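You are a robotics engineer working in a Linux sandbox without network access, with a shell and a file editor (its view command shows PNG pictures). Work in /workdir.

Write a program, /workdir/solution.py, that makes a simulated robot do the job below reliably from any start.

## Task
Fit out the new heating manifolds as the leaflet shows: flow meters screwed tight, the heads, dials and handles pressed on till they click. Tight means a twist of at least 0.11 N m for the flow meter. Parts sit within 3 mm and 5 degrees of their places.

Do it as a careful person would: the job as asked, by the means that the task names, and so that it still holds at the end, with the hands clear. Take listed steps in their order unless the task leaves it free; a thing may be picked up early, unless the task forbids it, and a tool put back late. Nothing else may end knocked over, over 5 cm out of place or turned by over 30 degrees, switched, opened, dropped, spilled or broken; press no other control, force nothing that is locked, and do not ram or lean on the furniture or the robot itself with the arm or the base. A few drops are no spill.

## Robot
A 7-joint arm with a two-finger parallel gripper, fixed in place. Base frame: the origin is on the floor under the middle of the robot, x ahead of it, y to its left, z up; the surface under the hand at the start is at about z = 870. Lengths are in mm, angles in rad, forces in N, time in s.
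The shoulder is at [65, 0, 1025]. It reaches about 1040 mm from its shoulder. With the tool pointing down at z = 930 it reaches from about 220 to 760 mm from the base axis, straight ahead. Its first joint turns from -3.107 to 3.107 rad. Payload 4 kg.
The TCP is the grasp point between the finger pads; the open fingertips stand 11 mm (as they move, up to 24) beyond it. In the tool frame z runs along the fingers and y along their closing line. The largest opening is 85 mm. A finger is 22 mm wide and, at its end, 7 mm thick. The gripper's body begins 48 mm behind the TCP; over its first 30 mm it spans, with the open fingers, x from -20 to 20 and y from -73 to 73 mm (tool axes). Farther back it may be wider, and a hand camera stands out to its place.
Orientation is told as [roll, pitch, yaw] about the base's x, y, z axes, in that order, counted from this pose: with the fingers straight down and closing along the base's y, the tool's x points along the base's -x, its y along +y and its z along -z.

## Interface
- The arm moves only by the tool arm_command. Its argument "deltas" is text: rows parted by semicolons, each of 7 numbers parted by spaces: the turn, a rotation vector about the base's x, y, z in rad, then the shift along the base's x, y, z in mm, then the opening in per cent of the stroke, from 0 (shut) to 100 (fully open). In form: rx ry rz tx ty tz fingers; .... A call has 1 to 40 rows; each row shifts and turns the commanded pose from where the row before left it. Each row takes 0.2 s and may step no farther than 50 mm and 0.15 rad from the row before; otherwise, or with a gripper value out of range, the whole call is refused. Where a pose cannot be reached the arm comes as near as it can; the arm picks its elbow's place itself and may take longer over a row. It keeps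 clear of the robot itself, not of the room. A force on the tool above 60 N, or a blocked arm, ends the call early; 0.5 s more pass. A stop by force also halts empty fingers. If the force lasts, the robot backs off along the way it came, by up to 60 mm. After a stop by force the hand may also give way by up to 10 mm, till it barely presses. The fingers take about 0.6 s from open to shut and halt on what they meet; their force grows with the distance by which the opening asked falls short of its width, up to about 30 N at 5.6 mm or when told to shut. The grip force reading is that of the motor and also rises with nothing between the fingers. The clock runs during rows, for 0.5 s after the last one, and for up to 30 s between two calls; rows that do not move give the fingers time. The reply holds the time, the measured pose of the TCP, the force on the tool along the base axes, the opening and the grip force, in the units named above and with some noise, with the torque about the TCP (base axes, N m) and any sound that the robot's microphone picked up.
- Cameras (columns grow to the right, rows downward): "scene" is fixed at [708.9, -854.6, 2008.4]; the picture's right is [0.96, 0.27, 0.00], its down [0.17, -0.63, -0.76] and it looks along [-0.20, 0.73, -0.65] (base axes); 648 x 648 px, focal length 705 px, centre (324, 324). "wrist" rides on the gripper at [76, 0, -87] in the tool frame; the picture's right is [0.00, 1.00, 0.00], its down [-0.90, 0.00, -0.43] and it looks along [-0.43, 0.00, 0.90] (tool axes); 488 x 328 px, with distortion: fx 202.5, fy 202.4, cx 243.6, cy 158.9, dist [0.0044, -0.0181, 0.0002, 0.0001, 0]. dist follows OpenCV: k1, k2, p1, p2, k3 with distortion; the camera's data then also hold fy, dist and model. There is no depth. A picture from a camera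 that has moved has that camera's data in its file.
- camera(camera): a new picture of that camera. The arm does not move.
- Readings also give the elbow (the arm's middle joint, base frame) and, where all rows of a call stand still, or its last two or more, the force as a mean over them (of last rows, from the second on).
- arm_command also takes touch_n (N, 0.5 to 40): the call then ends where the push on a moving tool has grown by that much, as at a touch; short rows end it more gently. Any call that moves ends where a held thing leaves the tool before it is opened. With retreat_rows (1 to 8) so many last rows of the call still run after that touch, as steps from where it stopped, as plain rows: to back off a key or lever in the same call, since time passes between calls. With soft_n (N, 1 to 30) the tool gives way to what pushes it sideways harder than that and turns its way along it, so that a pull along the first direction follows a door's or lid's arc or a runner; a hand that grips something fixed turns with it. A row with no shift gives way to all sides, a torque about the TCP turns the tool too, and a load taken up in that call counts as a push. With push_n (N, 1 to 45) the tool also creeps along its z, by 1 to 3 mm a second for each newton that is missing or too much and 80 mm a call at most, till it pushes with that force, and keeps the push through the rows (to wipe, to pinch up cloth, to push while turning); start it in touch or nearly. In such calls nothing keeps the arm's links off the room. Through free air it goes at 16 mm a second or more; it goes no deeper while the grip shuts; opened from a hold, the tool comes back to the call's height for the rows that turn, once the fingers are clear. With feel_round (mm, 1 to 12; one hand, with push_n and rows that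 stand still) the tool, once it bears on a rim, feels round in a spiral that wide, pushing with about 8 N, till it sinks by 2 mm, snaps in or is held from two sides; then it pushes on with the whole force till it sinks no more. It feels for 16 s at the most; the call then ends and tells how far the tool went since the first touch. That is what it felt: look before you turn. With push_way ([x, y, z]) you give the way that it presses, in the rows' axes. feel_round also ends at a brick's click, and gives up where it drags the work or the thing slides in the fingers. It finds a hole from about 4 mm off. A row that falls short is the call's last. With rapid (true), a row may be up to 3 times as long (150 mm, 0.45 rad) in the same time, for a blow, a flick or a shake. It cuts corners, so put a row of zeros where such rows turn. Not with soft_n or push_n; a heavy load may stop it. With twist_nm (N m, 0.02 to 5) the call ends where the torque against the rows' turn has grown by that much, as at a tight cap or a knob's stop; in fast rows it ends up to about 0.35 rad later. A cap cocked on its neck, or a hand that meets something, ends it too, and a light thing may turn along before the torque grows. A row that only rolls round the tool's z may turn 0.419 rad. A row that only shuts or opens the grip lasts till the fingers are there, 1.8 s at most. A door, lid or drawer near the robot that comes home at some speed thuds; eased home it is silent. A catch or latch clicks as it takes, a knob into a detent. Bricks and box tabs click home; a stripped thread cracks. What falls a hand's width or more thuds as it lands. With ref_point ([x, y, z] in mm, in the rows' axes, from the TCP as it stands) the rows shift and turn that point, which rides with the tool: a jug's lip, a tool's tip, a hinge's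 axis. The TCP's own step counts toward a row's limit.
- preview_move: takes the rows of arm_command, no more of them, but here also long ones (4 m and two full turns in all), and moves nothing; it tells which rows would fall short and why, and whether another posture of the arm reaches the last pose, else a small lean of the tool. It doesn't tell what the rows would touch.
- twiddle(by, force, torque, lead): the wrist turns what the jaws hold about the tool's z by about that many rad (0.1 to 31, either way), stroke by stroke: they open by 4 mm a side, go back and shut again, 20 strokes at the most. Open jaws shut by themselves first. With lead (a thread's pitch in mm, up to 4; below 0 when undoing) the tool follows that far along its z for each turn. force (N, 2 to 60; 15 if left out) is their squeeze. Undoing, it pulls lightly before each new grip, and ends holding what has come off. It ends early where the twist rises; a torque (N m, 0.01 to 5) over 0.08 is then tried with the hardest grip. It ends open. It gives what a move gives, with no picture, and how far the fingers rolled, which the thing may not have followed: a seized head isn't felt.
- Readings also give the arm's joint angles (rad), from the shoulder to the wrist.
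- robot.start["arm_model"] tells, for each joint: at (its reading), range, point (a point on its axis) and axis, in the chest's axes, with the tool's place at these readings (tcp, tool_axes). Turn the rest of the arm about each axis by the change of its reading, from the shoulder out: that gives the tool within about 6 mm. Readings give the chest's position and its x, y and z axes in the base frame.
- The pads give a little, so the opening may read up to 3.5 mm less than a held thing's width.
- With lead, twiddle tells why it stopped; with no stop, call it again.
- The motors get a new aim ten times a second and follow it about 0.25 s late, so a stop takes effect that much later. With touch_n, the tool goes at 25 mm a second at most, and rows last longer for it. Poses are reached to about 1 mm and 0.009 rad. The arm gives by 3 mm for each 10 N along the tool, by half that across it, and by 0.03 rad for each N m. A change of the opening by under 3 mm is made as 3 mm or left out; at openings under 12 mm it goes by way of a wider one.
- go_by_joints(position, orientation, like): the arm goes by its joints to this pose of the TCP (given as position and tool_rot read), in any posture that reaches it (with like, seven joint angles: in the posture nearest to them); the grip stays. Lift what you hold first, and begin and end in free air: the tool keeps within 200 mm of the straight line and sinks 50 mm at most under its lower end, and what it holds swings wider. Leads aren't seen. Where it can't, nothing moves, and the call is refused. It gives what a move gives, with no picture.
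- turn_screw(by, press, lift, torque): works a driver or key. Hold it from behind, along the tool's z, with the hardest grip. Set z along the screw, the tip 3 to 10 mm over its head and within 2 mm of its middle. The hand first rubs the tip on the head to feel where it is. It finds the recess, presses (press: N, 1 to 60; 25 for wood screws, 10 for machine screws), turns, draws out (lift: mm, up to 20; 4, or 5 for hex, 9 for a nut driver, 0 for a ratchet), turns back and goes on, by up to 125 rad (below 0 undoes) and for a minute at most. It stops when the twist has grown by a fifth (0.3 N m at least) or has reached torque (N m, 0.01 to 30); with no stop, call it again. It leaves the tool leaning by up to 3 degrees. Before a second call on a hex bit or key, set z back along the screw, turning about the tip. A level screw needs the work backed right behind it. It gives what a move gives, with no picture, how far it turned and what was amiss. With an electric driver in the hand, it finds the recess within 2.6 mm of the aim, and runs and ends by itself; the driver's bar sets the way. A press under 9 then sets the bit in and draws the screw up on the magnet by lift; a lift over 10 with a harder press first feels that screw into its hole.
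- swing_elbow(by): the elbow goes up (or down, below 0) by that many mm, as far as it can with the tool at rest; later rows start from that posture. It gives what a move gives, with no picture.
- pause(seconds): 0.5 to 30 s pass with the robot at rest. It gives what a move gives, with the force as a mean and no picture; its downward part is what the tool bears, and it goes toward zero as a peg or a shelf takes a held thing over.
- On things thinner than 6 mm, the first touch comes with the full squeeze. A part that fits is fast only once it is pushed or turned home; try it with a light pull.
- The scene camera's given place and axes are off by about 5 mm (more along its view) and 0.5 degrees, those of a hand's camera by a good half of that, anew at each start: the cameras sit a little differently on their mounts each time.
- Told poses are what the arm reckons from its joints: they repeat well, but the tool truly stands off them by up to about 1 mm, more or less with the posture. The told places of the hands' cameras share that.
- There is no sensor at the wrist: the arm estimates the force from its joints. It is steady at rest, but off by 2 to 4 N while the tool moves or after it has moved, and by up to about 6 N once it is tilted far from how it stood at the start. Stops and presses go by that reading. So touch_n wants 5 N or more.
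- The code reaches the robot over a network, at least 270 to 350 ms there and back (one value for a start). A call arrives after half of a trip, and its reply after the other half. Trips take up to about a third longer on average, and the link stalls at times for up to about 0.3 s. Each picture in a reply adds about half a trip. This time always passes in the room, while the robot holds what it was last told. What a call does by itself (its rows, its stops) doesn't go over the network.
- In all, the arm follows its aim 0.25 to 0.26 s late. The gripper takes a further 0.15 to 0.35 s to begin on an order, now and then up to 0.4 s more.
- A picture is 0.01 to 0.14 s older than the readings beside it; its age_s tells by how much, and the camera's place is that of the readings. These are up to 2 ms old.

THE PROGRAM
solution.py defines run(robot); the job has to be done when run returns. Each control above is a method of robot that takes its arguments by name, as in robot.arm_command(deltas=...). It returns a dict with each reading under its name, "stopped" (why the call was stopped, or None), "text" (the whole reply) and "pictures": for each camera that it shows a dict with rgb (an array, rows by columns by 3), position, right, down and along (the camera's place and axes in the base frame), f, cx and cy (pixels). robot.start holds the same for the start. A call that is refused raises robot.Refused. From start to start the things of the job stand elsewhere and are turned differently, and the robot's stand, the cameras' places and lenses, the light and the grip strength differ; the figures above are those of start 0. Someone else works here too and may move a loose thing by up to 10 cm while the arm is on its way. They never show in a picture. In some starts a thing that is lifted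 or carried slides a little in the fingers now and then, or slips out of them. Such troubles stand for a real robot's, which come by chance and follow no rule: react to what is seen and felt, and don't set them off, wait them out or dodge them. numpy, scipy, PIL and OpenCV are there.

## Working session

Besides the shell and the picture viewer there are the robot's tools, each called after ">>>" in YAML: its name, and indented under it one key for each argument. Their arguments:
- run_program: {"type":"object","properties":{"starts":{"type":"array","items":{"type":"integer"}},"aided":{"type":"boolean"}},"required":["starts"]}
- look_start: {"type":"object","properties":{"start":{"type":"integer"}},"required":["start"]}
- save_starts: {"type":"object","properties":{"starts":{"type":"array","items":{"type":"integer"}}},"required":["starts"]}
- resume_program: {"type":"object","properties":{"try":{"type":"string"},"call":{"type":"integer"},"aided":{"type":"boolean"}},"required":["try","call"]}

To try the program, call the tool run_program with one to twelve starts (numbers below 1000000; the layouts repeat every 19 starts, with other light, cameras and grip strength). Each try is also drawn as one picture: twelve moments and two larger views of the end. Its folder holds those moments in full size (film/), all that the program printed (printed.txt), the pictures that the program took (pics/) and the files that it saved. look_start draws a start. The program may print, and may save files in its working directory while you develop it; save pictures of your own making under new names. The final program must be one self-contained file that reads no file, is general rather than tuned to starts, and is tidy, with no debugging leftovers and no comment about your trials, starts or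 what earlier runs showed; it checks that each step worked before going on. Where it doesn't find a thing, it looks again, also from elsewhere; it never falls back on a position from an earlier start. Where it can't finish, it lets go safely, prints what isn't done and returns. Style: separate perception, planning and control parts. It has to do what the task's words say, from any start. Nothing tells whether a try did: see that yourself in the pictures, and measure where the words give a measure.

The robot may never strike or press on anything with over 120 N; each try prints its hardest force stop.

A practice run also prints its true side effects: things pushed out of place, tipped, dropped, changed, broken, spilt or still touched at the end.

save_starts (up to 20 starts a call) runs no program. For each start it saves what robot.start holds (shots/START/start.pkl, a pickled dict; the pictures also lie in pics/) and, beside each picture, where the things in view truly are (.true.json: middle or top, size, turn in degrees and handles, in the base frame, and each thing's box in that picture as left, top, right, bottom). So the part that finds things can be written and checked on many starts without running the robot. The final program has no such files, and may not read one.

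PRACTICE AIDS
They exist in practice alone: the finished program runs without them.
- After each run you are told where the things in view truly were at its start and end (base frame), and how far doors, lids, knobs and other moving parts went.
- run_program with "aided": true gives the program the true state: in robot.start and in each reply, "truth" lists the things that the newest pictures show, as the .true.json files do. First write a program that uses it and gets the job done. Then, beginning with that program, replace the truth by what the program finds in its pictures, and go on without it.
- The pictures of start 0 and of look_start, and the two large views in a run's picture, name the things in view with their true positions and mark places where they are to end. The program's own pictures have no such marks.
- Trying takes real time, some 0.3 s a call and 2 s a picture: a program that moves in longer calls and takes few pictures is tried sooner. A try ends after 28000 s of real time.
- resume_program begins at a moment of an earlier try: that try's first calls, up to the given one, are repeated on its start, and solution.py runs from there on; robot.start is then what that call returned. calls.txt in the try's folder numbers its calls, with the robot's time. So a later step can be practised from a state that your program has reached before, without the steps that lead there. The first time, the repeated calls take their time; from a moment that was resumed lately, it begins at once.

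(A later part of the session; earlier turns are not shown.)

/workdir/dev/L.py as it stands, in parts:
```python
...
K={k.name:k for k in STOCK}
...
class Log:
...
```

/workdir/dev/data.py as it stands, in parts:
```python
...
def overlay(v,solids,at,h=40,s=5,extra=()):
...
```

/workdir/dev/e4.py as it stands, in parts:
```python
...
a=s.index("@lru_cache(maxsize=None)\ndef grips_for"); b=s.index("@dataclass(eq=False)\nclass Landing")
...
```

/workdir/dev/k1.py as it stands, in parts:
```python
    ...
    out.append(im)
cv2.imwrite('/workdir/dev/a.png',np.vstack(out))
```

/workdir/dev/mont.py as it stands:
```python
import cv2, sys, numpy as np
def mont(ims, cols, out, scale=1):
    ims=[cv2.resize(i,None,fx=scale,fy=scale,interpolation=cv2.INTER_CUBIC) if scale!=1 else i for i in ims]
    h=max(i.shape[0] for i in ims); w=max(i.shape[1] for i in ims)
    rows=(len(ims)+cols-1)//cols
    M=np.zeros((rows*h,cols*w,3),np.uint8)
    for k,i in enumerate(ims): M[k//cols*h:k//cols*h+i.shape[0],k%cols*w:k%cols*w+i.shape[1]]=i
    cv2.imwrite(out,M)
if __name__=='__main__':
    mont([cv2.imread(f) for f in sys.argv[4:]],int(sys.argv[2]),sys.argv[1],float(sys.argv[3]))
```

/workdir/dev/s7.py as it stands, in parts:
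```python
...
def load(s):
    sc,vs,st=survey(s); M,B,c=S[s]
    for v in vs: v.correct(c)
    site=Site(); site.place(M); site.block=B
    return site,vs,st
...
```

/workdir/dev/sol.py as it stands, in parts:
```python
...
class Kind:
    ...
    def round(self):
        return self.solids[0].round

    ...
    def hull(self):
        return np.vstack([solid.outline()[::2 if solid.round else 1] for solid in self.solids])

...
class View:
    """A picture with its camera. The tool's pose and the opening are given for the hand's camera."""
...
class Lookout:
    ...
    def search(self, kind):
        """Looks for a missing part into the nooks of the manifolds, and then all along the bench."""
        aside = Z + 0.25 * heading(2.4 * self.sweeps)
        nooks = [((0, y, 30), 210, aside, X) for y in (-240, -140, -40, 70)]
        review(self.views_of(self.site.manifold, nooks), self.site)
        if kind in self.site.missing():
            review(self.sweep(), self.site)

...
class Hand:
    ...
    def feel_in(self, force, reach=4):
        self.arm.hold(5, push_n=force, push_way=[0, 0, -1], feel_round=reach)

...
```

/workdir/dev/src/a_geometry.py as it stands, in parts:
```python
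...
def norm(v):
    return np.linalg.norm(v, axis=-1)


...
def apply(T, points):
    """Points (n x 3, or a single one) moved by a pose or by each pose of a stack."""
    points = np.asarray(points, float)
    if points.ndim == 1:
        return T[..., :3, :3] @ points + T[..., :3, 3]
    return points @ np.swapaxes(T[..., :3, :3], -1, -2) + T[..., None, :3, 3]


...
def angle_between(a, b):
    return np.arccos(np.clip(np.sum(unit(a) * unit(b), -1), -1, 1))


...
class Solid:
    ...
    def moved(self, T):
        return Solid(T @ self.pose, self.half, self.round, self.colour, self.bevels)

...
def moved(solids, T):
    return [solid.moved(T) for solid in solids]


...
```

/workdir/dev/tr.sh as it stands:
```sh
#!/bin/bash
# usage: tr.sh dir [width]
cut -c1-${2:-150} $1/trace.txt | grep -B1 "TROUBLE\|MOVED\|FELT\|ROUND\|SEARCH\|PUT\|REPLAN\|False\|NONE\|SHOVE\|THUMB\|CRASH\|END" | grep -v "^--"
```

```bash
cd /workdir/dev; cat src/c_view.py; cat data.py; ls ../runs | tr '\n' ' '; du -sh ../runs; df -h /workdir | tail -1
```

```text
# =============================================================================
# Perception: pictures
# =============================================================================

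def ramp(value, low, high):
    return np.clip((value - low) / (high - low), 0, 1)


def peak(before, at, after):
    """Where, from the middle one, the parabola through three values has its top."""
    return np.clip(0.5 * (after - before) / np.maximum(2 * at - before - after, 1e-9), -0.5, 0.5)


@dataclass(frozen=True)
class Lens:
    """Takes points in a camera's own frame to pixels, and pixels to rays."""
    focal: tuple
    centre: tuple
    distortion: tuple
    size: tuple

    def bend(self, flat):
        k1, k2, p1, p2, k3 = self.distortion
        x, y = flat[..., 0], flat[..., 1]
        r = np.minimum(x * x + y * y, 2.5)
        gain = 1 + r * (k1 + r * (k2 + r * k3))
        return np.stack([x * gain + 2 * p1 * x * y + p2 * (r + 2 * x * x),
                         y * gain + p1 * (r + 2 * y * y) + 2 * p2 * x * y], -1)

    def project(self, points):
        flat = points[..., :2] / np.maximum(points[..., 2:], 1.0)
        return self.bend(np.clip(flat, -4, 4)) * self.focal + self.centre

    def rays(self, pixels):
        seen = (np.asarray(pixels, float) - self.centre) / self.focal
        flat = seen.copy()
        for _ in range(5):
            flat += seen - self.bend(flat)
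        return unit(np.concatenate([flat, np.ones_like(flat[..., :1])], -1))


@lru_cache(maxsize=2)
def all_rays(lens):
    return lens.rays(np.dstack(np.meshgrid(*map(np.arange, lens.size[::-1]))))


# How much a pixel looks like a material (0 to 1), from its redness, yellowness and
# brightness against the wood. The last one serves to find holes.
LOOKS = {
    'red': lambda red, yellow, light: ramp(red - 0.5 * yellow, 0.3, 0.65),
    'blue': lambda red, yellow, light: ramp(-red - yellow, 0.58, 0.88),
    'white': lambda red, yellow, light: (
        ramp(-yellow - 0.5 * red, 0.08, 0.2) * ramp(-red - yellow, 0.75, 0.55) * ramp(red, 0.2, 0.05)
        * (ramp(light, -1.6, -1.1) + ramp(light, -0.9, -0.5)) / 2),
    'brass': lambda red, yellow, light: ramp(yellow, 0.18, 0.42) * ramp(red - 0.5 * yellow, 0.45, 0.2),
    'dark': lambda red, yellow, light: ramp(light, -0.5, -1.0) * ramp(yellow, 0.0, -0.15),
    'shade': lambda red, yellow, light: (
        ramp(light, -0.5, -0.9) * ramp(yellow, 0.0, -0.12) * ramp(red, 0.25, 0.1)
        * (0.6 + 0.4 * ramp(light, -1.9, -1.5))),
    'wood': lambda red, yellow, light: ramp(np.abs(yellow), 0.2, 0.1) * ramp(np.abs(red), 0.18, 0.1),
    'rosy': lambda red, yellow, light: np.clip(red - 0.3 * yellow, -0.01, 0.15) * (red < 0.35),
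    'hollow': lambda red, yellow, light: ramp(
        cv2.medianBlur(np.uint8(light * 50 + 180), 31) / np.float32(50) - 3.6 - light, 0.3, 0.9),
    'light': lambda red, yellow, light: np.maximum(light, -1.2)}


class View:
    """A picture with its camera. The tool's pose and the opening are given for the hand's camera."""

    def __init__(self, picture, tool=None, opening=None, correction=np.eye(4)):
        self.rgb = np.asarray(picture['rgb'])
        axes = np.array([picture['right'], picture['down'], picture['along']], float).T
        self.told = pose(picture['position'], Rotation.from_matrix(axes).as_matrix())
        self.lens = Lens((picture['f'], picture.get('fy', picture['f'])), (picture['cx'], picture['cy']),
                         tuple(picture.get('dist', np.zeros(5))), self.rgb.shape[:2])
        self.tool, self.opening = tool, opening
        self.layers = {}
        self.correct(correction)

    def correct(self, correction):
        """Allows for the way in which the camera really sits on its mount."""
        self.pose = self.told @ correction
        self.eye = self.pose[:3, 3]

    def project(self, points, camera=None):
        camera = self.pose if camera is None else camera
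        return self.lens.project((points - camera[:3, 3]) @ camera[:3, :3])

    def rays(self, pixels):
        return self.lens.rays(pixels) @ self.pose[:3, :3].T

    def scale(self, points):
        """Pixels per mm at these points."""
        return self.lens.focal[0] / np.maximum((points - self.eye) @ self.pose[:3, 2], 1.0)

    @staticmethod
    def read(image, pixels):
        """Interpolated values of an image; zero outside of it."""
        flat = pixels.reshape(-1, 2).astype(np.float32)
        padded = np.pad(flat, ((0, -len(flat) % 512 if len(flat) else 512), (0, 0)))
        values = cv2.remap(image, padded.reshape(-1, 512, 2), None, cv2.INTER_LINEAR)
        values = values.reshape((-1,) + image.shape[2:])[:len(flat)]
        return values.reshape(pixels.shape[:-1] + image.shape[2:])

    def render(self, solids):
        """For each pixel, the distance to and the number of the solid seen (-1 for none)."""
        size = self.lens.size
        depth, number = np.full(size, np.inf, np.float32), np.full(size, -1)
        for i, solid in enumerate(moved(solids, inverse(self.pose))):
            points = solid.outline()
            ahead = points[:, 2] > 5
            if ahead.any():
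                pixels = self.lens.project(points) if ahead.all() else np.array([(0, 0), size[::-1]])
                left, top = np.maximum(pixels.min(0) - 2, 0).astype(int)
                right, bottom = np.maximum(pixels.max(0) + 3, 0).astype(int)
                window = np.s_[top:bottom, left:right]
                entry = solid.entry(np.zeros(3), all_rays(self.lens)[window])
                number[window][entry < depth[window]] = i
                depth[window] = np.minimum(depth[window], entry)
        return depth, number

    @cached_property
    def hand(self):
        """The solids of the hand that can get into the picture."""
        if self.tool is None:
            return []
        pads, linkage = finger_solids(self.opening)
        return moved(pads + linkage + HAND_BODY[:2], self.tool)

    @cached_property
    def open_sight(self):
        """One where the hand leaves the view free."""
        sight = np.ones(self.lens.size, np.uint8)
        for solid in self.hand:
            hull = cv2.convexHull(np.round(self.project(solid.outline())).astype(np.int32))
            cv2.fillConvexPoly(sight, hull, 0)
        return cv2.erode(sight, np.ones((5, 5)), borderValue=0)

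    @cached_property
    def smooth(self):
        return cv2.GaussianBlur(self.rgb.astype(np.float32), (0, 0), 0.6)

    def tints(self):
        """Redness, yellowness and brightness as log ratios, counted from those of the wood."""
        red, green, blue = np.log(self.smooth + 4).transpose(2, 0, 1)
        tints = np.stack([red - green, green - blue, red])
        wood = (np.abs(tints[0] - 0.28) < 0.2) & (np.abs(tints[1] - 0.38) < 0.22) & (red > 4)
        usual = np.median(tints[:, wood], 1) if wood.mean() > 0.03 else np.array([0.2, 0.3, 4.9])
        return tints - usual.astype(np.float32)[:, None, None]

    def layer(self, name):
        if name not in self.layers:
            if name == 'gleam':
                layer = np.log(np.clip(self.smooth[..., 0] - self.smooth[..., 2], 15, 110))
            else:
                layer = LOOKS[name](*self.tints())
            self.layers[name] = layer.astype(np.float32)
        return self.layers[name]

    @cached_property
    def paints(self):
        tints = self.tints()
        shares = {paint: LOOKS[paint](*tints) for paint in PAINTS}
        shares['white'] = np.maximum(shares['white'], ramp(self.smooth.min(-1), 200, 225))
        return np.dstack(list(shares.values())).astype(np.float32)


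def mosaic(views, name, points):
    """The mean of a layer at points in space, and in how many pictures each point is."""
    total, count = 0, 0.0
    for view in views:
        pixels = view.project(points)
        sight = view.read(view.open_sight, pixels)
        total, count = total + sight * view.read(view.layer(name), pixels), count + sight
    return (total / (count + 0.3)).astype(np.float32), count
import pickle,glob,json,sys,numpy as np
sys.path.insert(0,'/workdir/dev')
from sol import *
from mont import mont
def log(s):
    d={0:'009'}.get(s,'010' if s<10 else '011')
    return pickle.load(open(f'/workdir/runs/{d}_start{s}/log.pkl','rb'))
def tool_of(r): return pose(r['position'],Rotation.from_euler('xyz',r['tool_rot']).as_matrix()@FINGERS_DOWN)
def views_of(L):
    out=[];op=85
    for name,kw,r in L:
        if isinstance(r,str): continue
        if 'grip_width' in r: op=min(85,max(0,r['grip_width'])); tool=tool_of(r)
        if name=='camera' and kw['camera']=='wrist': out.append(View(r['pictures']['wrist'],tool,op))
    return out
def survey(s):
    L=log(s); return View(L[0][2]['pictures']['scene']),views_of(L),L[0][2]
def truth(s):
    out={}
    for f in glob.glob(f'/workdir/shots/{s}/pics/*.true.json'):
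        j=json.load(open(f))
        for t in (j if isinstance(j,list) else j['things']): out[str(t.get('name'))+str(t.get('centre'))]=t
    return list(out.values())
def overlay(v,solids,at,h=40,s=5,extra=()):
    c=v.project(at); A=np.array([[s,0,s*(h-c[0])],[0,s,s*(h-c[1])]])
    im=cv2.warpAffine(np.ascontiguousarray(v.rgb[...,::-1]),A,(2*h*s,2*h*s),flags=cv2.INTER_CUBIC)
    im=np.uint8(np.clip(im*(150/max(np.percentile(im,90),60))*1.2,0,255))
    for ss,col in ((solids,(0,255,0)),(extra,(255,0,255))):
        if not ss: continue
        P,_,I=map(np.vstack,zip(*[x.edges(v.eye,1.5) for x in ss])); P=(P+I)[cast(ss,v.eye,unit(P-v.eye))[0]>norm(P-v.eye)-.3]
        for u in (v.project(P)-c+h)*s: cv2.circle(im,(int(round(u[0])),int(round(u[1]))),0,col,2)
    return im
002_start1 003_start1 004_start1 005_start1 006_start10 007_start1 008_start1 009_start0 010_start1 010_start2 010_start3 010_start4 010_start5 010_start6 010_start7 010_start8 010_start9 011_start10 011_start11 011_start12 011_start13 011_start14 011_start15 011_start16 011_start17 011_start18 012_start2 013_start2 013_start4 013_start9 014_start1 014_start12 014_start14 014_start2 014_start4 014_start9 015_start9 016_start9 017_start0 017_start1 017_start10 017_start11 017_start12 017_start14 017_start17 017_start5 018_start10 019_start0 019_start10 019_start12 019_start17 019_start3 019_start6 019_start7 019_start8 3.1G	../runs
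/dev/vda        252G  4.6G   77G   6% /
```

```bash
cd /workdir/dev; export OMP_NUM_THREADS=1; cat > x1.py <<'E'
from L import *
# dataset of in-hand and seat checks
D=[];S=[]
for d in sorted(glob.glob('/workdir/runs/01[4-9]_start*'))+sorted(glob.glob('/workdir/runs/0[2-9]*_start*')):
    tag=os.path.basename(d); tag=str(int(tag[:3]))+'_'+tag.split('start')[1]
    try: L=Log(tag)
    except Exception as e: print(tag,e); continue
    if not L.sites: continue
    for n,kw,r in L.inhand:
        if n not in L.pics: continue
        st=[x for m,k,x in L.sites if m<=n][-1]
        D.append(dict(tag=tag,n=n,kind=kw['kind'],T=r['T'],S=r['S'],pic=L.pics[n],corr=r['correction'],site=st,truth=L.calls[n][2].get('truth')))
    for n,kw,r in L.sites:
        if kw['tag']=='seat' and 'views' in kw:
            ns=[m for m in sorted(L.pics) if m<=n][-kw['views']:]
            S.append(dict(tag=tag,n=n,seat=kw['seat'],pics=[L.pics[m] for m in ns],corr=r['correction'],site=r,truth=L.calls[ns[-1]][2].get('truth')))
    print(tag,len(D),len(S),flush=True)
pickle.dump(D,open('inhand.pkl','wb')); pickle.dump(S,open('seat.pkl','wb'))
E
python x1.py; ls -la inhand.pkl seat.pkl
```

```text
14_1 5 2
14_12 5 2
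14_14 8 2
14_2 38 34
14_4 67 66
14_9 96 98
15_9 [Errno 2] No such file or directory: '/workdir/runs/015_start9/log.pkl'
16_9 [Errno 2] No such file or directory: '/workdir/runs/016_start9/log.pkl'
17_0 121 134
17_1 151 162
17_10 180 199
17_11 210 227
17_12 245 255
17_14 275 283
17_17 309 311
17_5 345 339
18_10 [Errno 2] No such file or directory: '/workdir/runs/018_start10/log.pkl'
19_0 413 376
19_10 452 404
19_12 487 432
19_17 523 460
19_3 554 488
19_6 584 516
19_7 619 544
19_8 652 581
-rw-r--r-- 1 agent agent 329949695 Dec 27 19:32 inhand.pkl
-rw-r--r-- 1 agent agent 202780180 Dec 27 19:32 seat.pkl
```

```bash
cd /workdir/dev; export OMP_NUM_THREADS=1; cat > x2.py <<'E'
from L import *
D=pickle.load(open('inhand.pkl','rb'))
def tr(kind,T,truth):
    z=kind.hull[:,2]; c=apply(T,Z*(z.min()+z.max())/2); w=kind.name.split()[-1]
    ts=[t for t in (truth or []) if 'centre' in t and (w in t['name'] or (w=='dial' and 'thermo' in t['name']))]
    if not ts: return None,None
    t=min(ts,key=lambda t:norm(c-t['centre'])); return t['centre']-c,t.get('tilt')
n=0
for i,d in enumerate(D):
    kind=K[d['kind']]; R=d['pic'][1][:3,:3]
    e,tilt=tr(kind,d['T'],d['truth'])
    if e is None: continue
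    n+=1
    moved_=not np.allclose(d['S'],d['T'])
    e2,_=tr(kind,d['S'],d['truth'])
    tl=np.degrees(angle_between(d['T'][:3,2],Z)); tl2=np.degrees(angle_between(d['S'][:3,2],Z))
    if moved_ or norm(e)>3.5 or abs(tl-(tilt or 0))>5:
        print(i,d['tag'],d['n'],d['kind'][-6:],'true',(e@R).round(1),'tilt',tilt,'exp %.0f'%tl,('MOVED left %s tilt %.0f'%((e2@R).round(1),tl2)) if moved_ else '')
print(n,len(D))
E
python x2.py
```

```text
11 14_2 137 insert true [ 0.5  0.7 -0.2] tilt 0 exp 0 MOVED left [1.7 0.6 0.2] tilt 5
14 14_2 254 e head true [ 0.1 -0.1  3.6] tilt 1 exp 0 
21 14_2 410 e head true [-1.7 -0.4  0.2] tilt 6 exp 0 
34 14_2 737 handle true [-1.5 -0.5  7. ] tilt 5 exp 0 MOVED left [-1.5 -0.5  2.2] tilt 7
40 14_4 132 insert true [-0.1  0.6 -0.1] tilt 2 exp 0 MOVED left [2.4 0.6 0.8] tilt 1
41 14_4 153 insert true [ 2.2 -0.6 -1.3] tilt 0 exp 0 MOVED left [ 6.2 -0.5 -5.4] tilt 8
72 14_9 187 insert true [-0.1  0.3  0.5] tilt 1 exp 0 MOVED left [1.4 0.1 1.3] tilt 6
100 17_0 261 insert true [ 1.9 -0.2  3.5] tilt 5 exp 0 MOVED left [ 2.5 -0.   0.8] tilt 10
151 17_10 74 handle true [-0.7  3.2 -3.1] tilt 1 exp 0 
153 17_10 120 d dial true [-2.7  0.4  2.7] tilt 1 exp 0 MOVED left [-0.6 -0.9 -2.4] tilt 10
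157 17_10 207 insert true [-0.1 -0.2  0.7] tilt 0 exp 0 MOVED left [ 1.9 -0.8  1.9] tilt 5
160 17_10 282 e head true [ 1.1 -3.  -1.9] tilt 1 exp 0 
167 17_10 460  meter true [-0.6 -2.2  6.1] tilt 3 exp 0 
169 17_10 508  meter true [-1.3  1.1  4.5] tilt 2 exp 0 
175 17_10 659 e dial true [ 1.8 -1.7 -2.7] tilt 90 exp 90 MOVED left [ 5. -3. -5.] tilt 97
183 17_11 136 insert true [-0.2  0.7 -0.1] tilt 0 exp 0 MOVED left [1.8 0.8 1.5] tilt 7
185 17_11 188 insert true [-0.8  0.4 -0.8] tilt 1 exp 0 MOVED left [ 5.5  0.3 -6.4] tilt 5
305 17_17 899 handle true [ 0.2  0.2 -0.3] tilt 0 exp 0 MOVED left [  6.4   0.7 -10. ] tilt 27
306 17_17 906 handle true [ 6.1  0.2 -9.7] tilt 27 exp 0 
334 17_5 842 e dial true [-1.7 -0.1  3.6] tilt 6 exp 0 
347 19_0 135 insert true [-0.8 -0.5  0. ] tilt 0 exp 0 MOVED left [ 0.8 -1.1  3.3] tilt 2
351 19_0 229 insert true [-1.5  0.4  4. ] tilt 0 exp 0 
413 19_10 69 handle true [-0.7  2.7 -2.4] tilt 0 exp 0 
414 19_10 94  meter true [0.7 1.1 3.4] tilt 99 exp 99 
415 19_10 118 d dial true [-3.3  2.   2.2] tilt 1 exp 0 
419 19_10 240 insert true [ 1.9 -3.1  2.5] tilt 1 exp 0 
420 19_10 262 insert true [-0.1  0.4  4.7] tilt 0 exp 0 
421 19_10 303 e head true [-1.4  2.6 -2.8] tilt 0 exp 0 
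429 19_10 533 e head true [ 0.1 -2.2  3.1] tilt 1 exp 0 
434 19_10 674  meter true [0.3 1.3 1.1] tilt 1 exp 0 MOVED left [ 0.5 -0.4  2.2] tilt 4
435 19_10 698  meter true [2.  0.1 1.7] tilt 1 exp 0 MOVED left [ 0.9 -1.2 -2.6] tilt 3
437 19_10 762  meter true [-0.   1.3  1.2] tilt 3 exp 0 MOVED left [1.4 1.3 8.2] tilt 19
438 19_10 766  meter true [2.2 1.1 6.3] tilt 20 exp 0 
439 19_10 795  meter true [ 1.1 -0.4 -0.4] tilt 90 exp 98 MOVED left [ 0.2 -2.1  0.8] tilt 90
440 19_10 816  meter true [-2.6  0.6  5.4] tilt 2 exp 0 
444 19_10 918 e dial true [ 1.5 -0.9 -2.7] tilt 90 exp 90 MOVED left [ 5.8 -2.5 -5.9] tilt 89
446 19_10 968 e dial true [0.1 0.4 6. ] tilt 1 exp 0 
449 19_10 1052 handle true [ 2.6  0.8 -1.5] tilt 89 exp 90 MOVED left [ 3.   0.5 -8.2] tilt 83
450 19_10 1077 handle true [ 1.7 -1.4 -2.7] tilt 1 exp 0 
474 19_12 831  meter true [-0.3  0.6  2. ] tilt 108 exp 99 
519 19_17 983 handle true [-0.2 -0.2  0.1] tilt 1 exp 0 MOVED left [ 5.8  0.6 -9.6] tilt 28
520 19_17 990 handle true [ 6.   1.  -9.6] tilt 28 exp 0 
605 19_7 594  meter true [-1.4  0.6 -0.8] tilt 9 exp 0 
610 19_7 727 handle true [-0.4 -0.6  1. ] tilt 0 exp 0 MOVED left [ 2.4  0.1 -6. ] tilt 40
611 19_7 734 handle true [ 1.6  0.9 -4.7] tilt 39 exp 0 
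612 19_7 777 handle true [14.5  0.   3.3] tilt 63 exp 0 MOVED left [10.6  0.5 -1.8] tilt 40
613 19_7 784 handle true [ 9.3  0.9 -1.6] tilt 103 exp 0 
618 19_7 925 handle true [0.  0.4 4. ] tilt 0 exp 0 
624 19_8 179 insert true [-0.3 -0.3 -0.1] tilt 1 exp 0 MOVED left [  9.2  -0.2 -11.4] tilt 8
652 652
```

```bash
cd /workdir/dev; cat > x3.py <<'E'
import glob,re,numpy as np,os
for d in sorted(glob.glob('/workdir/runs/0*_start*')):
    f=d+'/trace.txt'
    if not os.path.exists(f): continue
    out=[];n=0
    for l in open(f):
        if ' plan ' in l: plan=l.split(); reach=None
        m=re.search(r'reach TRUE(\[.*?\]) t(\d+)',l)
        if m: reach=np.array(eval(m[1]))
        m=re.search(r'inhand.*TRUE(\[.*?\]) t(\d+)',l)
        if m and reach is not None:
            e=np.array(eval(m[1]))-reach; n+=1; reach=None
            if np.hypot(e[0],e[2])>2.5: out.append('  %s %s %s %s %s d=%s t%s'%(l.split()[0],plan[3].split('[')[0],[p for p in plan if p.startswith('sl')],[p for p in plan if p.startswith('lean')],plan[plan.index('->')+1],e.round(1),m[2]))
    print(os.path.basename(d),n); print('\n'.join(out)) if out else 0
E
python x3.py; grep -c "Slip" ../runs/0*/trace.txt | grep -v ":0"
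```

```text
012_start2 0
013_start2 0
013_start4 0
013_start9 0
014_start1 5
014_start12 0
014_start14 3
014_start2 29
  254 head ['sl0'] ['lean0'] fit0 d=[0.9 0.1 3. ] t1
  737 blue ['sl0'] ['lean0'] fit0 d=[-1.4 -0.6  7. ] t5
014_start4 29
014_start9 29
017_start0 25
017_start1 30
  146 insert ['sl0'] ['lean0'] fit0 d=[-1.5  2.3  2.5] t0
  690 blue ['sl0'] ['lean0'] fit0 d=[-2.5  0.3 -0.1] t1
017_start10 29
  74 blue ['sl75'] ['lean15'] flat0 d=[-2.   5.1 -2.8] t1
  233 head ['sl60'] ['lean30'] flat0 d=[ 0.   4.1 -2.7] t3
  460 meter ['sl60'] ['lean38'] hole0 d=[ 1.  -4.6  6.9] t3
  508 meter ['sl60'] ['lean38'] hole0 d=[-0.8  3.6  3.6] t2
  659 blue ['sl135'] ['lean45'] flat90 d=[ 1.4 -0.1 -3.2] t90
017_start11 30
017_start12 35
017_start14 30
017_start17 33
  431 head ['sl45'] ['lean45'] flat0 d=[-2.5  0.   0.2] t0
017_start5 36
  287 head ['sl45'] ['lean45'] flat0 d=[2.4 1.1 1.1] t1
  654 meter ['sl60'] ['lean39'] hole0 d=[3.1 0.7 0.9] t1
  818 blue ['sl135'] ['lean45'] flat90 d=[-2.5  0.4 -1. ] t90
  842 blue ['sl45'] ['lean45'] hole0 d=[-0.8 -0.3  4.5] t6
  891 red ['sl105'] ['lean15'] flat90 d=[-2.6 -0.1 -0.2] t90
019_start0 68
  503 meter ['sl60'] ['lean38'] hole0 d=[ 2.5 -0.4  1.8] t2
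019_start10 38
  69 blue ['sl75'] ['lean15'] flat0 d=[-1.9  5.2 -2.1] t0
  94 meter ['sl90'] ['lean13'] flat98 d=[-0.7 -0.2  3.8] t99
  164 insert ['sl0'] ['lean0'] fit0 d=[ 2.2  1.3 -1.3] t0
  303 head ['sl75'] ['lean18'] flat0 d=[-0.4  3.6 -3.2] t0
  533 head ['sl45'] ['lean45'] flat0 d=[ 0.  -3.2  2.7] t1
  816 meter ['sl60'] ['lean38'] hole0 d=[-1.9  3.5  4.2] t2
  918 blue ['sl135'] ['lean45'] flat90 d=[ 1.2  0.5 -3.1] t90
  968 blue ['sl0'] ['lean0'] fit0 d=[-0.7  3.5  3.9] t1
  1052 red ['sl135'] ['lean45'] flat90 d=[ 3.1 -1.7 -1.1] t89
  1077 red ['sl60'] ['lean30'] flat0 d=[ 1.2 -1.4 -3. ] t1
019_start12 35
019_start17 35
019_start3 31
019_start6 30
019_start7 33
  925 red ['sl0'] ['lean0'] fit0 d=[0.7 0.9 4. ] t0
019_start8 33
  156 insert ['sl0'] ['lean0'] fit0 d=[ 3.1 -1.1  0.6] t1
  323 head ['sl75'] ['lean25'] flat0 d=[-2.3 -1.1  1. ] t1
  372 head ['sl105'] ['lean15'] flat90 d=[-3.2 -0.9 -0.7] t91
  397 head ['sl45'] ['lean45'] flat0 d=[-4.  -1.2 -0.6] t1
  444 head ['sl75'] ['lean15'] flat0 d=[2.3 1.5 2.2] t0
  1063 red ['sl0'] ['lean0'] fit0 d=[-3.1  0.6 -0.3] t0
  1111 blue ['sl0'] ['lean0'] fit0 d=[-2.6  0.5  0.4] t1
../runs/014_start2/trace.txt:1
../runs/014_start4/trace.txt:3
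../runs/017_start5/trace.txt:8
../runs/019_start10/trace.txt:4
../runs/019_start8/trace.txt:1
```

```bash
cd /workdir/dev; export OMP_NUM_THREADS=1; cat > x4.py <<'E'
from L import *
for d in sorted(glob.glob('/workdir/runs/01[4-9]_start*')):
    tag=os.path.basename(d); tag=str(int(tag[:3]))+'_'+tag.split('start')[1]
    try: L=Log(tag)
    except Exception as e: continue
    for n,(name,kw,r) in L.calls.items():
        if 'feel_round' in kw and not isinstance(r,str):
            p=L.calls[n-1][2]
            print(tag,n,kw['push_n'],kw['feel_round'],'w%.0f'%r['grip_width'],'dz %.1f'%(r['position'][2]-p['position'][2]),'dxy %.1f'%norm(np.subtract(r['position'],p['position'])[:2]),'%.0fs'%(r['time']-p['time']),r['stopped'],r.get('heard'))
E
python x4.py | cut -c1-250
```

```text
14_2 140 10 4 w22 dz -16.8 dxy 2.5 6s stopped in row 5: it sank and bears again, or is held from two sides; the commanded pose is now the measured one None
14_2 407 32 4 w40 dz 0.1 dxy 0.5 17s None None
14_2 414 32 8 w40 dz -10.4 dxy 4.2 4s stopped in row 8: it sank and bears again, or is held from two sides; the commanded pose is now the measured one snap
14_2 440 10 4 w26 dz -5.2 dxy 0.5 18s None None
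14_2 689 20 4 w40 dz -9.9 dxy 0.9 4s stopped in row 5: it sank and bears again, or is held from two sides; the commanded pose is now the measured one snap
14_2 740 20 4 w16 dz -8.7 dxy 0.9 4s stopped in row 5: it sank and bears again, or is held from two sides; the commanded pose is now the measured one snap
14_2 819 20 4 w16 dz -7.9 dxy 0.8 8s stopped in row 5: it sank and bears again, or is held from two sides; the commanded pose is now the measured one snap
14_4 156 10 4 w22 dz -11.7 dxy 6.1 7s stopped in row 5: it sank and bears again, or is held from two sides; the commanded pose is now the measured one None
14_9 191 10 4 w22 dz -17.4 dxy 2.8 7s stopped in row 5: it sank and bears again, or is held from two sides; the commanded pose is now the measured one None
14_9 278 32 4 w40 dz -23.1 dxy 3.1 14s stopped in row 8: it sank and bears again, or is held from two sides; the commanded pose is now the measured one snap
14_9 326 32 4 w40 dz -4.0 dxy 0.8 9s stopped in row 8: it sank and bears again, or is held from two sides; the commanded pose is now the measured one snap
14_9 657 20 4 w40 dz -4.9 dxy 0.6 18s None None
14_9 706 20 4 w39 dz -10.2 dxy 0.1 4s stopped in row 5: it sank and bears again, or is held from two sides; the commanded pose is now the measured one snap
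17_0 137 10 4 w22 dz -14.8 dxy 1.0 3s stopped in row 5: it sank and bears again, or is held from two sides; the commanded pose is now the measured one None
17_0 264 10 4 w22 dz -10.3 dxy 3.9 8s stopped in row 5: it sank and bears again, or is held from two sides; the commanded pose is now the measured one None
17_0 992 10 4 w27 dz -5.8 dxy 1.1 18s None None
17_1 594 20 4 w40 dz -11.6 dxy 0.3 3s stopped in row 5: it sank and bears again, or is held from two sides; the commanded pose is now the measured one snap
17_1 622 20 4 w39 dz -10.0 dxy 0.4 4s stopped in row 5: it sank and bears again, or is held from two sides; the commanded pose is now the measured one snap
17_1 693 20 4 w16 dz -6.3 dxy 0.1 3s stopped in row 5: it sank and bears again, or is held from two sides; the commanded pose is now the measured one None
17_10 211 10 4 w22 dz -17.0 dxy 2.5 6s stopped in row 5: it sank and bears again, or is held from two sides; the commanded pose is now the measured one None
17_10 463 10 6 w26 dz -13.8 dxy 4.7 7s stopped in row 5: it sank and bears again, or is held from two sides; the commanded pose is now the measured one None
17_10 511 10 6 w26 dz -12.6 dxy 2.6 5s stopped in row 5: it sank and bears again, or is held from two sides; the commanded pose is now the measured one None
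17_10 636 10 4 w26 dz -5.2 dxy 0.4 3s stopped in row 5: it sank and bears again, or is held from two sides; the commanded pose is now the measured one None
17_10 737 20 4 w40 dz -14.2 dxy 1.0 4s stopped in row 5: it sank and bears again, or is held from two sides; the commanded pose is now the measured one snap
17_11 140 10 4 w22 dz -13.2 dxy 2.4 5s stopped in row 5: it sank and bears again, or is held from two sides; the commanded pose is now the measured one None
17_11 191 10 4 w22 dz -17.8 dxy 4.6 7s stopped in row 5: it sank and bears again, or is held from two sides; the commanded pose is now the measured one None
17_11 483 10 4 w26 dz -5.6 dxy 0.6 7s stopped in row 5: it sank and bears again, or is held from two sides; the commanded pose is now the measured one None
17_11 635 20 4 w40 dz -6.1 dxy 1.6 9s stopped in row 5: it sank and bears again, or is held from two sides; the commanded pose is now the measured one None
17_12 265 10 4 w22 dz -15.7 dxy 2.7 5s stopped in row 5: it sank and bears again, or is held from two sides; the commanded pose is now the measured one None
17_12 561 10 4 w26 dz -5.4 dxy 0.6 7s stopped in row 5: it sank and bears again, or is held from two sides; the commanded pose is now the measured one None
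17_12 614 10 4 w26 dz -4.9 dxy 0.3 2s stopped in row 5: it sank and bears again, or is held from two sides; the commanded pose is now the measured one None
17_12 688 10 4 w27 dz -5.7 dxy 0.7 18s None None
17_12 807 10 4 w26 dz -6.5 dxy 1.3 18s None None
17_12 880 20 4 w39 dz -9.6 dxy 0.6 4s stopped in row 5: it sank and bears again, or is held from two sides; the commanded pose is now the measured one snap
17_12 930 20 4 w40 dz -4.1 dxy 1.5 9s stopped in row 5: it sank and bears again, or is held from two sides; the commanded pose is now the measured one None
17_12 1121 20 4 w16 dz -8.3 dxy 1.1 9s stopped in row 5: it sank and bears again, or is held from two sides; the commanded pose is now the measured one snap
17_14 165 10 4 w22 dz -13.5 dxy 1.2 3s stopped in row 5: it sank and bears again, or is held from two sides; the commanded pose is now the measured one None
17_14 233 10 4 w22 dz -14.8 dxy 0.8 3s stopped in row 5: it sank and bears again, or is held from two sides; the commanded pose is now the measured one None
17_17 752 20 4 w39 dz -9.3 dxy 0.0 4s stopped in row 5: it sank and bears again, or is held from two sides; the commanded pose is now the measured one snap
17_17 777 20 4 w40 dz -12.9 dxy 0.4 3s stopped in row 5: it sank and bears again, or is held from two sides; the commanded pose is now the measured one snap
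17_5 867 20 4 w40 dz -5.2 dxy 1.3 18s None None
17_5 939 20 4 w40 dz -9.4 dxy 0.2 4s stopped in row 5: it sank and bears again, or is held from two sides; the commanded pose is now the measured one snap
19_0 160 10 4 w22 dz -14.9 dxy 1.3 3s stopped in row 5: it sank and bears again, or is held from two sides; the commanded pose is now the measured one None
19_0 186 10 4 w22 dz -14.7 dxy 1.0 3s stopped in row 5: it sank and bears again, or is held from two sides; the commanded pose is now the measured one None
19_10 167 10 4 w22 dz -13.2 dxy 1.3 8s stopped in row 5: it sank and bears again, or is held from two sides; the commanded pose is now the measured one None
19_10 243 10 6 w22 dz -18.1 dxy 3.1 5s stopped in row 5: it sank and bears again, or is held from two sides; the commanded pose is now the measured one None
19_10 624 10 6 w26 dz -13.4 dxy 2.0 4s stopped in row 5: it sank and bears again, or is held from two sides; the commanded pose is now the measured one None
19_10 677 10 6 w27 dz -12.3 dxy 1.6 4s stopped in row 5: it sank and bears again, or is held from two sides; the commanded pose is now the measured one None
19_10 819 10 6 w26 dz -12.6 dxy 3.0 7s stopped in row 5: it sank and bears again, or is held from two sides; the commanded pose is now the measured one None
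19_10 870 10 6 w26 dz -12.9 dxy 3.5 7s stopped in row 5: it sank and bears again, or is held from two sides; the commanded pose is now the measured one None
19_10 893 10 4 w26 dz -5.5 dxy 0.6 18s None None
19_10 971 20 4 w39 dz -1.1 dxy 0.8 18s None None
19_10 996 20 4 w40 dz -4.1 dxy 1.3 9s stopped in row 5: it sank and bears again, or is held from two sides; the commanded pose is now the measured one None
19_12 290 10 4 w22 dz -14.9 dxy 1.5 4s stopped in row 5: it sank and bears again, or is held from two sides; the commanded pose is now the measured one None
19_12 960 20 4 w40 dz -9.0 dxy 1.0 4s stopped in row 5: it sank and bears again, or is held from two sides; the commanded pose is now the measured one snap
19_12 1007 20 4 w40 dz -11.4 dxy 0.4 3s stopped in row 5: it sank and bears again, or is held from two sides; the commanded pose is now the measured one snap
19_12 1141 20 4 w16 dz -7.2 dxy 0.8 3s stopped in row 5: it sank and bears again, or is held from two sides; the commanded pose is now the measured one None
19_17 767 20 4 w40 dz -10.6 dxy 0.3 4s stopped in row 5: it sank and bears again, or is held from two sides; the commanded pose is now the measured one snap
19_17 860 20 4 w40 dz -12.1 dxy 0.2 4s stopped in row 5: it sank and bears again, or is held from two sides; the commanded pose is now the measured one snap
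19_3 747 20 4 w16 dz -8.0 dxy 1.0 5s stopped in row 5: it sank and bears again, or is held from two sides; the commanded pose is now the measured one snap
19_3 794 20 4 w16 dz -8.8 dxy 1.4 8s stopped in row 5: it sank and bears again, or is held from two sides; the commanded pose is now the measured one snap
19_6 616 20 4 w40 dz -9.5 dxy 0.4 4s stopped in row 5: it sank and bears again, or is held from two sides; the commanded pose is now the measured one snap
19_7 597 10 6 w27 dz -11.5 dxy 2.3 6s stopped in row 5: it sank and bears again, or is held from two sides; the commanded pose is now the measured one None
19_7 651 20 4 w40 dz -9.3 dxy 0.4 4s stopped in row 5: it sank and bears again, or is held from two sides; the commanded pose is now the measured one snap
19_7 737 20 4 w16 dz -8.6 dxy 3.3 6s stopped in row 5: it sank and bears again, or is held from two sides; the commanded pose is now the measured one None
19_7 788 20 4 w16 dz -9.6 dxy 4.0 12s stopped in row 5: it sank and bears again, or is held from two sides; the commanded pose is now the measured one None
19_8 539 10 6 w26 dz -12.8 dxy 3.2 4s stopped in row 5: it sank and bears again, or is held from two sides; the commanded pose is now the measured one None
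19_8 564 10 4 w27 dz -5.7 dxy 0.9 18s None None
19_8 616 10 4 w26 dz -5.1 dxy 0.6 3s stopped in row 5: it sank and bears again, or is held from two sides; the commanded pose is now the measured one None
19_8 1066 20 4 w40 dz -11.3 dxy 0.4 3s stopped in row 5: it sank and bears again, or is held from two sides; the commanded pose is now the measured one snap
19_8 1114 20 4 w16 dz -7.0 dxy 1.1 3s stopped in row 5: it sank and bears again, or is held from two sides; the commanded pose is now the measured one None
19_8 1141 20 4 w16 dz -8.3 dxy 1.0 4s stopped in row 5: it sank and bears again, or is held from two sides; the commanded pose is now the measured one snap
```

```bash
cd /workdir; for s in 19_7:720,800 ; do :; done; cut -c1-160 runs/019_start7/trace.txt | sed -n '/^7[0-9][0-9] /p;/^8[0-4][0-9] /p'; dev/tr.sh runs/019_start10 160; dev/tr.sh runs/019_start12 160;  dev/tr.sh runs/019_start17 160
```

```text
703 1861s   inhand same m0.92 TRUE[0.7,0.4,0.7] t1
705 1867s   lowered -0.0 snap
711 1876s plan blue handle[-64,-480,16] t0 m0.94 TRUE[-0.4,0.7,0.0] t0 c0.8 w16/32 sl0 lean0 -> fit0 [42, 65] 0.2s
719 1892s   reach TRUE[-0.2,-0.8,-0.0] t0 short 0.6
727 1909s   inhand MOVED [-4.  -0.7  7.4] [-1. 39.  1.] m0.82 TRUE[-0.4,-0.6,1.0] t0
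727 1909s   REPLAN fit [42, 65, 66]
734 1925s   inhand same m0.78 TRUE[1.6,0.9,-4.7] t39
736 1930s   lowered 8.5 
737 1936s   FELT : it sank and bears again, or is h 
739 1939s   press_on True -0.2  
741 1943s   THUMB
745 1951s   lowered 13.8 
749 1957s   TROUBLE in press_home Miss the blue handle did not click at [42, 65, 148] []
749 1957s   TROUBLE in advance Miss the blue handle did not click at [42, 65, 148] ['fit', 'press_home']
755 1968s   TROUBLE in advance Trouble the blue handle is not where it was at [109, 4, 154] []
760 1977s   ROUND blue handle  blue handle[44,67,87] t0 m0.40
762 1979s plan blue handle[43,68,87] t0 m0.42 TRUE[-9.2,10.9,-3.3] t63 c1.7 w16/32 sl0 lean0 -> fit0 [42, 65] 0.2s
769 1993s   reach TRUE[14.3,1.5,3.3] t63 short 0.5
777 2012s   inhand MOVED [ 2.6 -0.5  5.6] [-0. 40.  1.] m0.72 TRUE[14.5,0.0,3.3] t63
777 2012s   REPLAN fit [42, 65, 66]
784 2028s   inhand same m0.69 TRUE[9.3,0.9,-1.6] t103
787 2033s   lowered 27.8 
788 2045s   FELT : it sank and bears again, or is h 
790 2048s   press_on True 18.1  
792 2052s   THUMB
796 2061s   lowered -3.9 
800 2067s   TROUBLE in press_home Miss the blue handle did not click at [42, 65, 119] []
800 2067s   TROUBLE in advance Miss the blue handle did not click at [42, 65, 119] ['fit', 'press_home']
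807 2078s   TROUBLE in advance Trouble the blue handle is not where it was at [126, 9, 137] []
810 2086s plan blue handle[128,234,8] t90 m0.93 TRUE[0.3,1.0,0.0] t90 c9.4 w54/70 sl90 lean0 -> flat90 [-75, -490] 0.4s
820 2110s   reach TRUE[-0.6,-0.2,0.0] t90 short 0.5
828 2126s   inhand same m0.98 TRUE[-1.5,-0.1,0.2] t88
830 2132s   lowered 0.6 
835 2140s plan blue handle[-62,-478,8] t90 m0.87 TRUE[0.1,0.5,0.1] t90 c6.7 w54/70 sl45 lean45 -> flat0 [-63, -479] 0.3s
842 2154s   reach TRUE[-1.0,-0.2,0.1] t90 short 1.1
849 2168s   inhand same m0.95 TRUE[-1.1,-0.0,1.0] t1
166 371s   lowered 12.1 
167 379s   FELT : it sank and bears again, or is h 
182 404s   reach TRUE[1.5,-1.3,0.0] t0 short 0.8
187 414s   TROUBLE in advance Slip the part slipped out of the fingers at [91, -115, 163] ['carry', 'approach']
211 460s   seat 2 True TRUE[0.3,0.9,-2.2] t0
216 468s   TROUBLE in advance Trouble the valve insert is not where it was at [132, 138, 125] []
242 520s   lowered 15.5 
243 525s   FELT : it sank and bears again, or is h 
277 586s   reach TRUE[0.8,-2.9,0.0] t90 short 1.0
282 599s   TROUBLE in advance Slip the part slipped out of the fingers at [27, -362, 138] ['carry', 'approach']
287 608s   ROUND valve head  head[136,-154,19] t90 m0.60; head[-53,-461,19] t90 m0.76; head[81,-567,18] t90 m0.71; head[91,-529,18] t90 m0.90; head[111,-606,27]
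367 767s plan head[-65,-464,23] t0 m0.54 TRUE[3.0,1.2,-0.5] t0 c0.2 w40/56 sl0 lean0 -> fit0 [42, -133] 0.3s
371 775s   TROUBLE in advance Trouble the valve head is not where it was at [-66, -464, 86] ['take', 'reach_for']
488 1014s   reach TRUE[-1.5,1.9,0.6] t0 short 1.4
492 1023s   TROUBLE in advance Slip the part slipped out of the fingers at [64, -274, 186] ['carry', 'approach']
496 1030s   ROUND valve head  head[94,-245,18] t90 m0.88
597 1224s   reach TRUE[-1.0,-0.0,0.0] t98 short 0.7
599 1227s   TROUBLE in advance Slip the part slipped out of the fingers at [31, -538, 53] ['take', 'creep']
604 1236s   ROUND flow meter  meter[47,366,13] t98 m0.82; meter[-66,359,13] t98 m0.83; meter[138,-460,13] t98 m0.83; meter[16,-545,13] t98 m0.95
623 1272s   lowered 12.0 snap
624 1277s   FELT : it sank and bears again, or is h snap
664 1450s   reach TRUE[0.0,1.0,0.5] t99 short 0.6
674 1473s   inhand MOVED [-0.4  1.2 -1.5] [ 1. -2.  3.] m0.72 TRUE[0.3,1.3,1.1] t1
676 1478s   lowered 12.0 
677 1483s   FELT : it sank and bears again, or is h 
691 1508s   reach TRUE[3.3,-0.2,1.0] t0 short 0.5
698 1522s   inhand MOVED [1.5 1.2 4.3] [ 1.  3. -0.] m0.79 TRUE[2.0,0.1,1.7] t1
700 1527s   lowered 0.4 
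703 1665s   screw_in False 15.7  
705 1669s   TROUBLE in advance Trouble the flow meter has twisted in the fingers at [-44, -109, 151] ['fit', 'check_hold']
705 1669s   PUT ASIDE
705 1669s   REPLAN hole [62, 227, 12]
753 1850s   reach TRUE[-0.3,1.3,0.8] t99 short 1.8
762 1871s   inhand MOVED [ 0.5 -0.  -4.7] [ 0. 19.  0.] m0.47 TRUE[-0.0,1.3,1.2] t3
762 1871s   REPLAN flat [178, 60, -2]
786 1917s   reach TRUE[-1.3,0.4,-0.5] t90 short 1.0
795 1939s   inhand MOVED [1.2 1.8 0. ] [ 0. -8.  1.] m0.87 TRUE[1.1,-0.4,-0.4] t90
818 1985s   lowered 15.8 
819 1992s   FELT : it sank and bears again, or is h 
869 2177s   lowered 12.0 
870 2184s   FELT : it sank and bears again, or is h 
892 2229s   lowered 8.9 
893 2247s   FELT  
909 2375s   reach TRUE[0.3,-1.4,0.4] t180 short 0.2
918 2395s   inhand MOVED [-4.4  1.4  3. ] [ 1. -2.  1.] m0.78 TRUE[1.5,-0.9,-2.7] t90
970 2504s   lowered 9.3 
971 2522s   FELT  
995 2563s   lowered 9.2 
996 2572s   FELT : it sank and bears again, or is h 
1042 2658s   reach TRUE[-0.5,2.5,-0.4] t90 short 1.2
1052 2683s   inhand MOVED [-0.2  0.3  6.5] [-0.  7.  0.] m0.90 TRUE[2.6,0.8,-1.5] t89
1118 2819s   seat 15 True TRUE[0.8,1.0,-1.7] t0
1120 2827s END cpu 80 []
47 112s setup 10s [-129.9  -99.5] clutter [[-95, 569]] 694 missing [] 16 
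49 122s plan blue handle[100,-295,7] t90 m0.96 TRUE[-0.0,1.4,0.0] t90 NONE 0.5s
49 122s   TROUBLE in advance Trouble the blue handle is hard to get at; others go first at [59, -254, 114] []
52 127s plan meter[3,13,27] t99 m0.92 TRUE[-1.0,1.3,-1.0] t99 NONE 1.0s
52 127s   TROUBLE in advance Trouble the flow meter is hard to get at; others go first at [-62, 27, 120] []
94 210s   lowered 0.1 
104 230s plan blue handle[101,-295,7] t90 m0.89 TRUE[-0.6,1.3,-0.0] t90 NONE 0.1s
104 230s   SHOVE [26. 15.  0.] 1.3s
120 263s plan meter[4,13,27] t99 m0.87 TRUE[-1.3,1.1,-1.0] t99 c22.8 w68/77 sl90 lean13 -> flat98 [-72, -440] 0.3s
120 263s   SHOVE [ 0. 80.  0.] 4.0s
177 404s   reach TRUE[0.8,0.4,0.9] t99 short 1.7
182 412s   TROUBLE in advance Trouble the flow meter could not be lifted at [-6, 78, 89] ['take']
199 447s   reach TRUE[-1.8,-0.2,0.8] t100 short 0.7
204 456s   TROUBLE in advance Trouble the flow meter could not be lifted at [-5, 78, 88] ['take']
218 481s   reach TRUE[-0.7,0.2,0.1] t101 short 1.0
223 490s   TROUBLE in advance Trouble the flow meter could not be lifted at [8, 64, 88] ['take']
237 519s   reach TRUE[1.0,0.1,0.3] t102 short 0.6
242 527s   TROUBLE in advance Trouble the flow meter could not be lifted at [7, 65, 89] ['take']
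250 544s   TROUBLE in advance Trouble the blue dial is not where it was at [-116, 63, 133] []
289 622s   lowered 14.8 
290 626s   FELT : it sank and bears again, or is h 
717 1776s   reach TRUE[-0.6,0.1,-1.0] t103 short 0.8
722 1786s   TROUBLE in advance Trouble the flow meter could not be lifted at [-2, 100, 86] ['take']
735 1810s   reach TRUE[-0.3,0.3,-0.8] t104 short 0.6
740 1819s   TROUBLE in advance Trouble the flow meter could not be lifted at [9, 87, 86] ['take']
758 1859s   reach TRUE[0.0,0.9,1.3] t106 short 1.3
763 1868s   TROUBLE in advance Trouble the flow meter could not be lifted at [6, 89, 89] ['take']
776 1891s   reach TRUE[0.7,0.5,0.3] t110 short 1.1
781 1899s   TROUBLE in advance Trouble the flow meter could not be lifted at [-11, 99, 89] ['take']
798 1937s   reach TRUE[-1.5,-0.7,1.3] t111 short 2.2
803 1945s   TROUBLE in advance Trouble the flow meter could not be lifted at [-3, 57, 92] ['take']
959 2378s   lowered 9.7 
960 2382s   FELT : it sank and bears again, or is h snap
1006 2474s   lowered 11.9 
1007 2477s   FELT : it sank and bears again, or is h snap
1140 2760s   lowered 7.7 
1141 2763s   FELT : it sank and bears again, or is h 
1159 2798s   seat 15 True TRUE[-1.3,1.0,-0.6] t0
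1161 2805s END cpu 113 []
94 221s   lowered -1.1 
100 232s plan meter[-4,24,27] t98 m0.86 TRUE[-0.1,-0.3,0.0] t97 NONE 0.9s
100 232s   TROUBLE in advance Trouble the flow meter is hard to get at; others go first at [37, -21, 124] []
141 316s   lowered -0.5 
150 331s plan meter[-4,24,27] t98 m0.79 TRUE[-0.1,-0.4,-0.0] t97 NONE 0.3s
150 331s   SHOVE [-0. 40.  0.] 3.6s
165 364s plan meter[-7,37,27] t99 m0.90 TRUE[1.2,0.1,-0.0] t98 c18.6 w67/83 sl90 lean9 -> flat98 [172, -140] 0.6s
165 364s   SHOVE [ 5. 19.  0.] 3.5s
177 393s plan meter[-8,26,27] t99 m0.92 TRUE[0.6,0.1,0.0] t99 NONE 0.3s
177 393s   SHOVE [ 8. 29.  0.] 3.7s
191 424s plan meter[-8,24,27] t98 m0.79 TRUE[0.4,-0.3,-0.0] t95 NONE 0.3s
191 424s   SHOVE [ 8. 29.  0.] 3.2s
203 454s plan meter[-9,24,27] t98 m0.91 TRUE[0.5,-0.4,-0.0] t98 NONE 0.3s
203 454s   SHOVE [10. 39.  0.] 3.6s
585 1506s   seat 10 True TRUE[0.9,-0.2,0.4] t0
593 1519s plan meter[-10,24,27] t98 m0.85 TRUE[0.9,-0.9,-0.0] t98 NONE 0.4s
593 1519s   SHOVE [10. 39.  0.] 3.7s
607 1552s plan meter[-11,24,27] t99 m0.80 TRUE[0.8,-0.5,-0.0] t98 NONE 0.4s
607 1552s   SHOVE [-0. 70.  0.] 1.4s
766 1958s   lowered 10.7 
767 1962s   FELT : it sank and bears again, or is h snap
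774 1972s plan red dial[179,185,24] t0 m0.99 TRUE[0.9,-0.1,-0.2] t0 c0.2 w40/56 sl0 lean0 -> fit0 [-42, 0] 0.4s
781 1989s   TROUBLE in advance Trouble the red dial is not where it was at [179, 185, 87] ['take', 'reach_for']
859 2148s   lowered 14.9 
860 2151s   FELT : it sank and bears again, or is h snap
975 2384s   reach TRUE[0.7,-0.3,-0.0] t0 short 0.6
983 2398s   inhand MOVED [-6.9 -0.8  9.9] [-1. 27.  0.] m0.75 TRUE[-0.2,-0.2,0.1] t1
983 2398s   REPLAN fit [-42, 65, 66]
994 2423s   press_on True -2.7  
996 2427s   THUMB
1000 2435s   lowered -5.5 
1004 2441s   TROUBLE in press_home Miss the red handle did not click at [-42, 65, 124] []
1004 2441s   TROUBLE in advance Miss the red handle did not click at [-42, 65, 124] ['fit', 'press_home']
1010 2451s plan red handle[-35,124,16] t0 m0.62 TRUE[0.2,-5.7,12.0] t90 NONE 0.1s
1010 2451s   SHOVE [20.  0.  0.] 0.8s
1085 2606s   seat 15 True TRUE[0.6,-0.2,0.4] t0
1087 2613s END cpu 107 []
```

```bash
cd /workdir/dev; export OMP_NUM_THREADS=1; cat > x5.py <<'E'
from L import *
D=pickle.load(open('inhand.pkl','rb'))
ims=[]
for i in eval(sys.argv[1]):
    d=D[i]; kind=K[d['kind']]; v=View(*d['pic'],d['corr'])
    im=overlay(v,moved(kind.solids,d['S']),apply(d['T'],kind.pivot),50,4,moved(kind.solids,d['T']))
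    cv2.putText(im,str(i),(5,20),0,.7,(0,255,255),2); ims.append(im)
n=4
while len(ims)%n: ims.append(ims[0]*0)
cv2.imwrite('/workdir/dev/a.png',np.vstack([np.hstack(ims[i:i+n]) for i in range(0,len(ims),n)]))
E
python x5.py "[305,519,610,437,34,449,444,153,41,185,624,347]"
```

```text
(no output)
```

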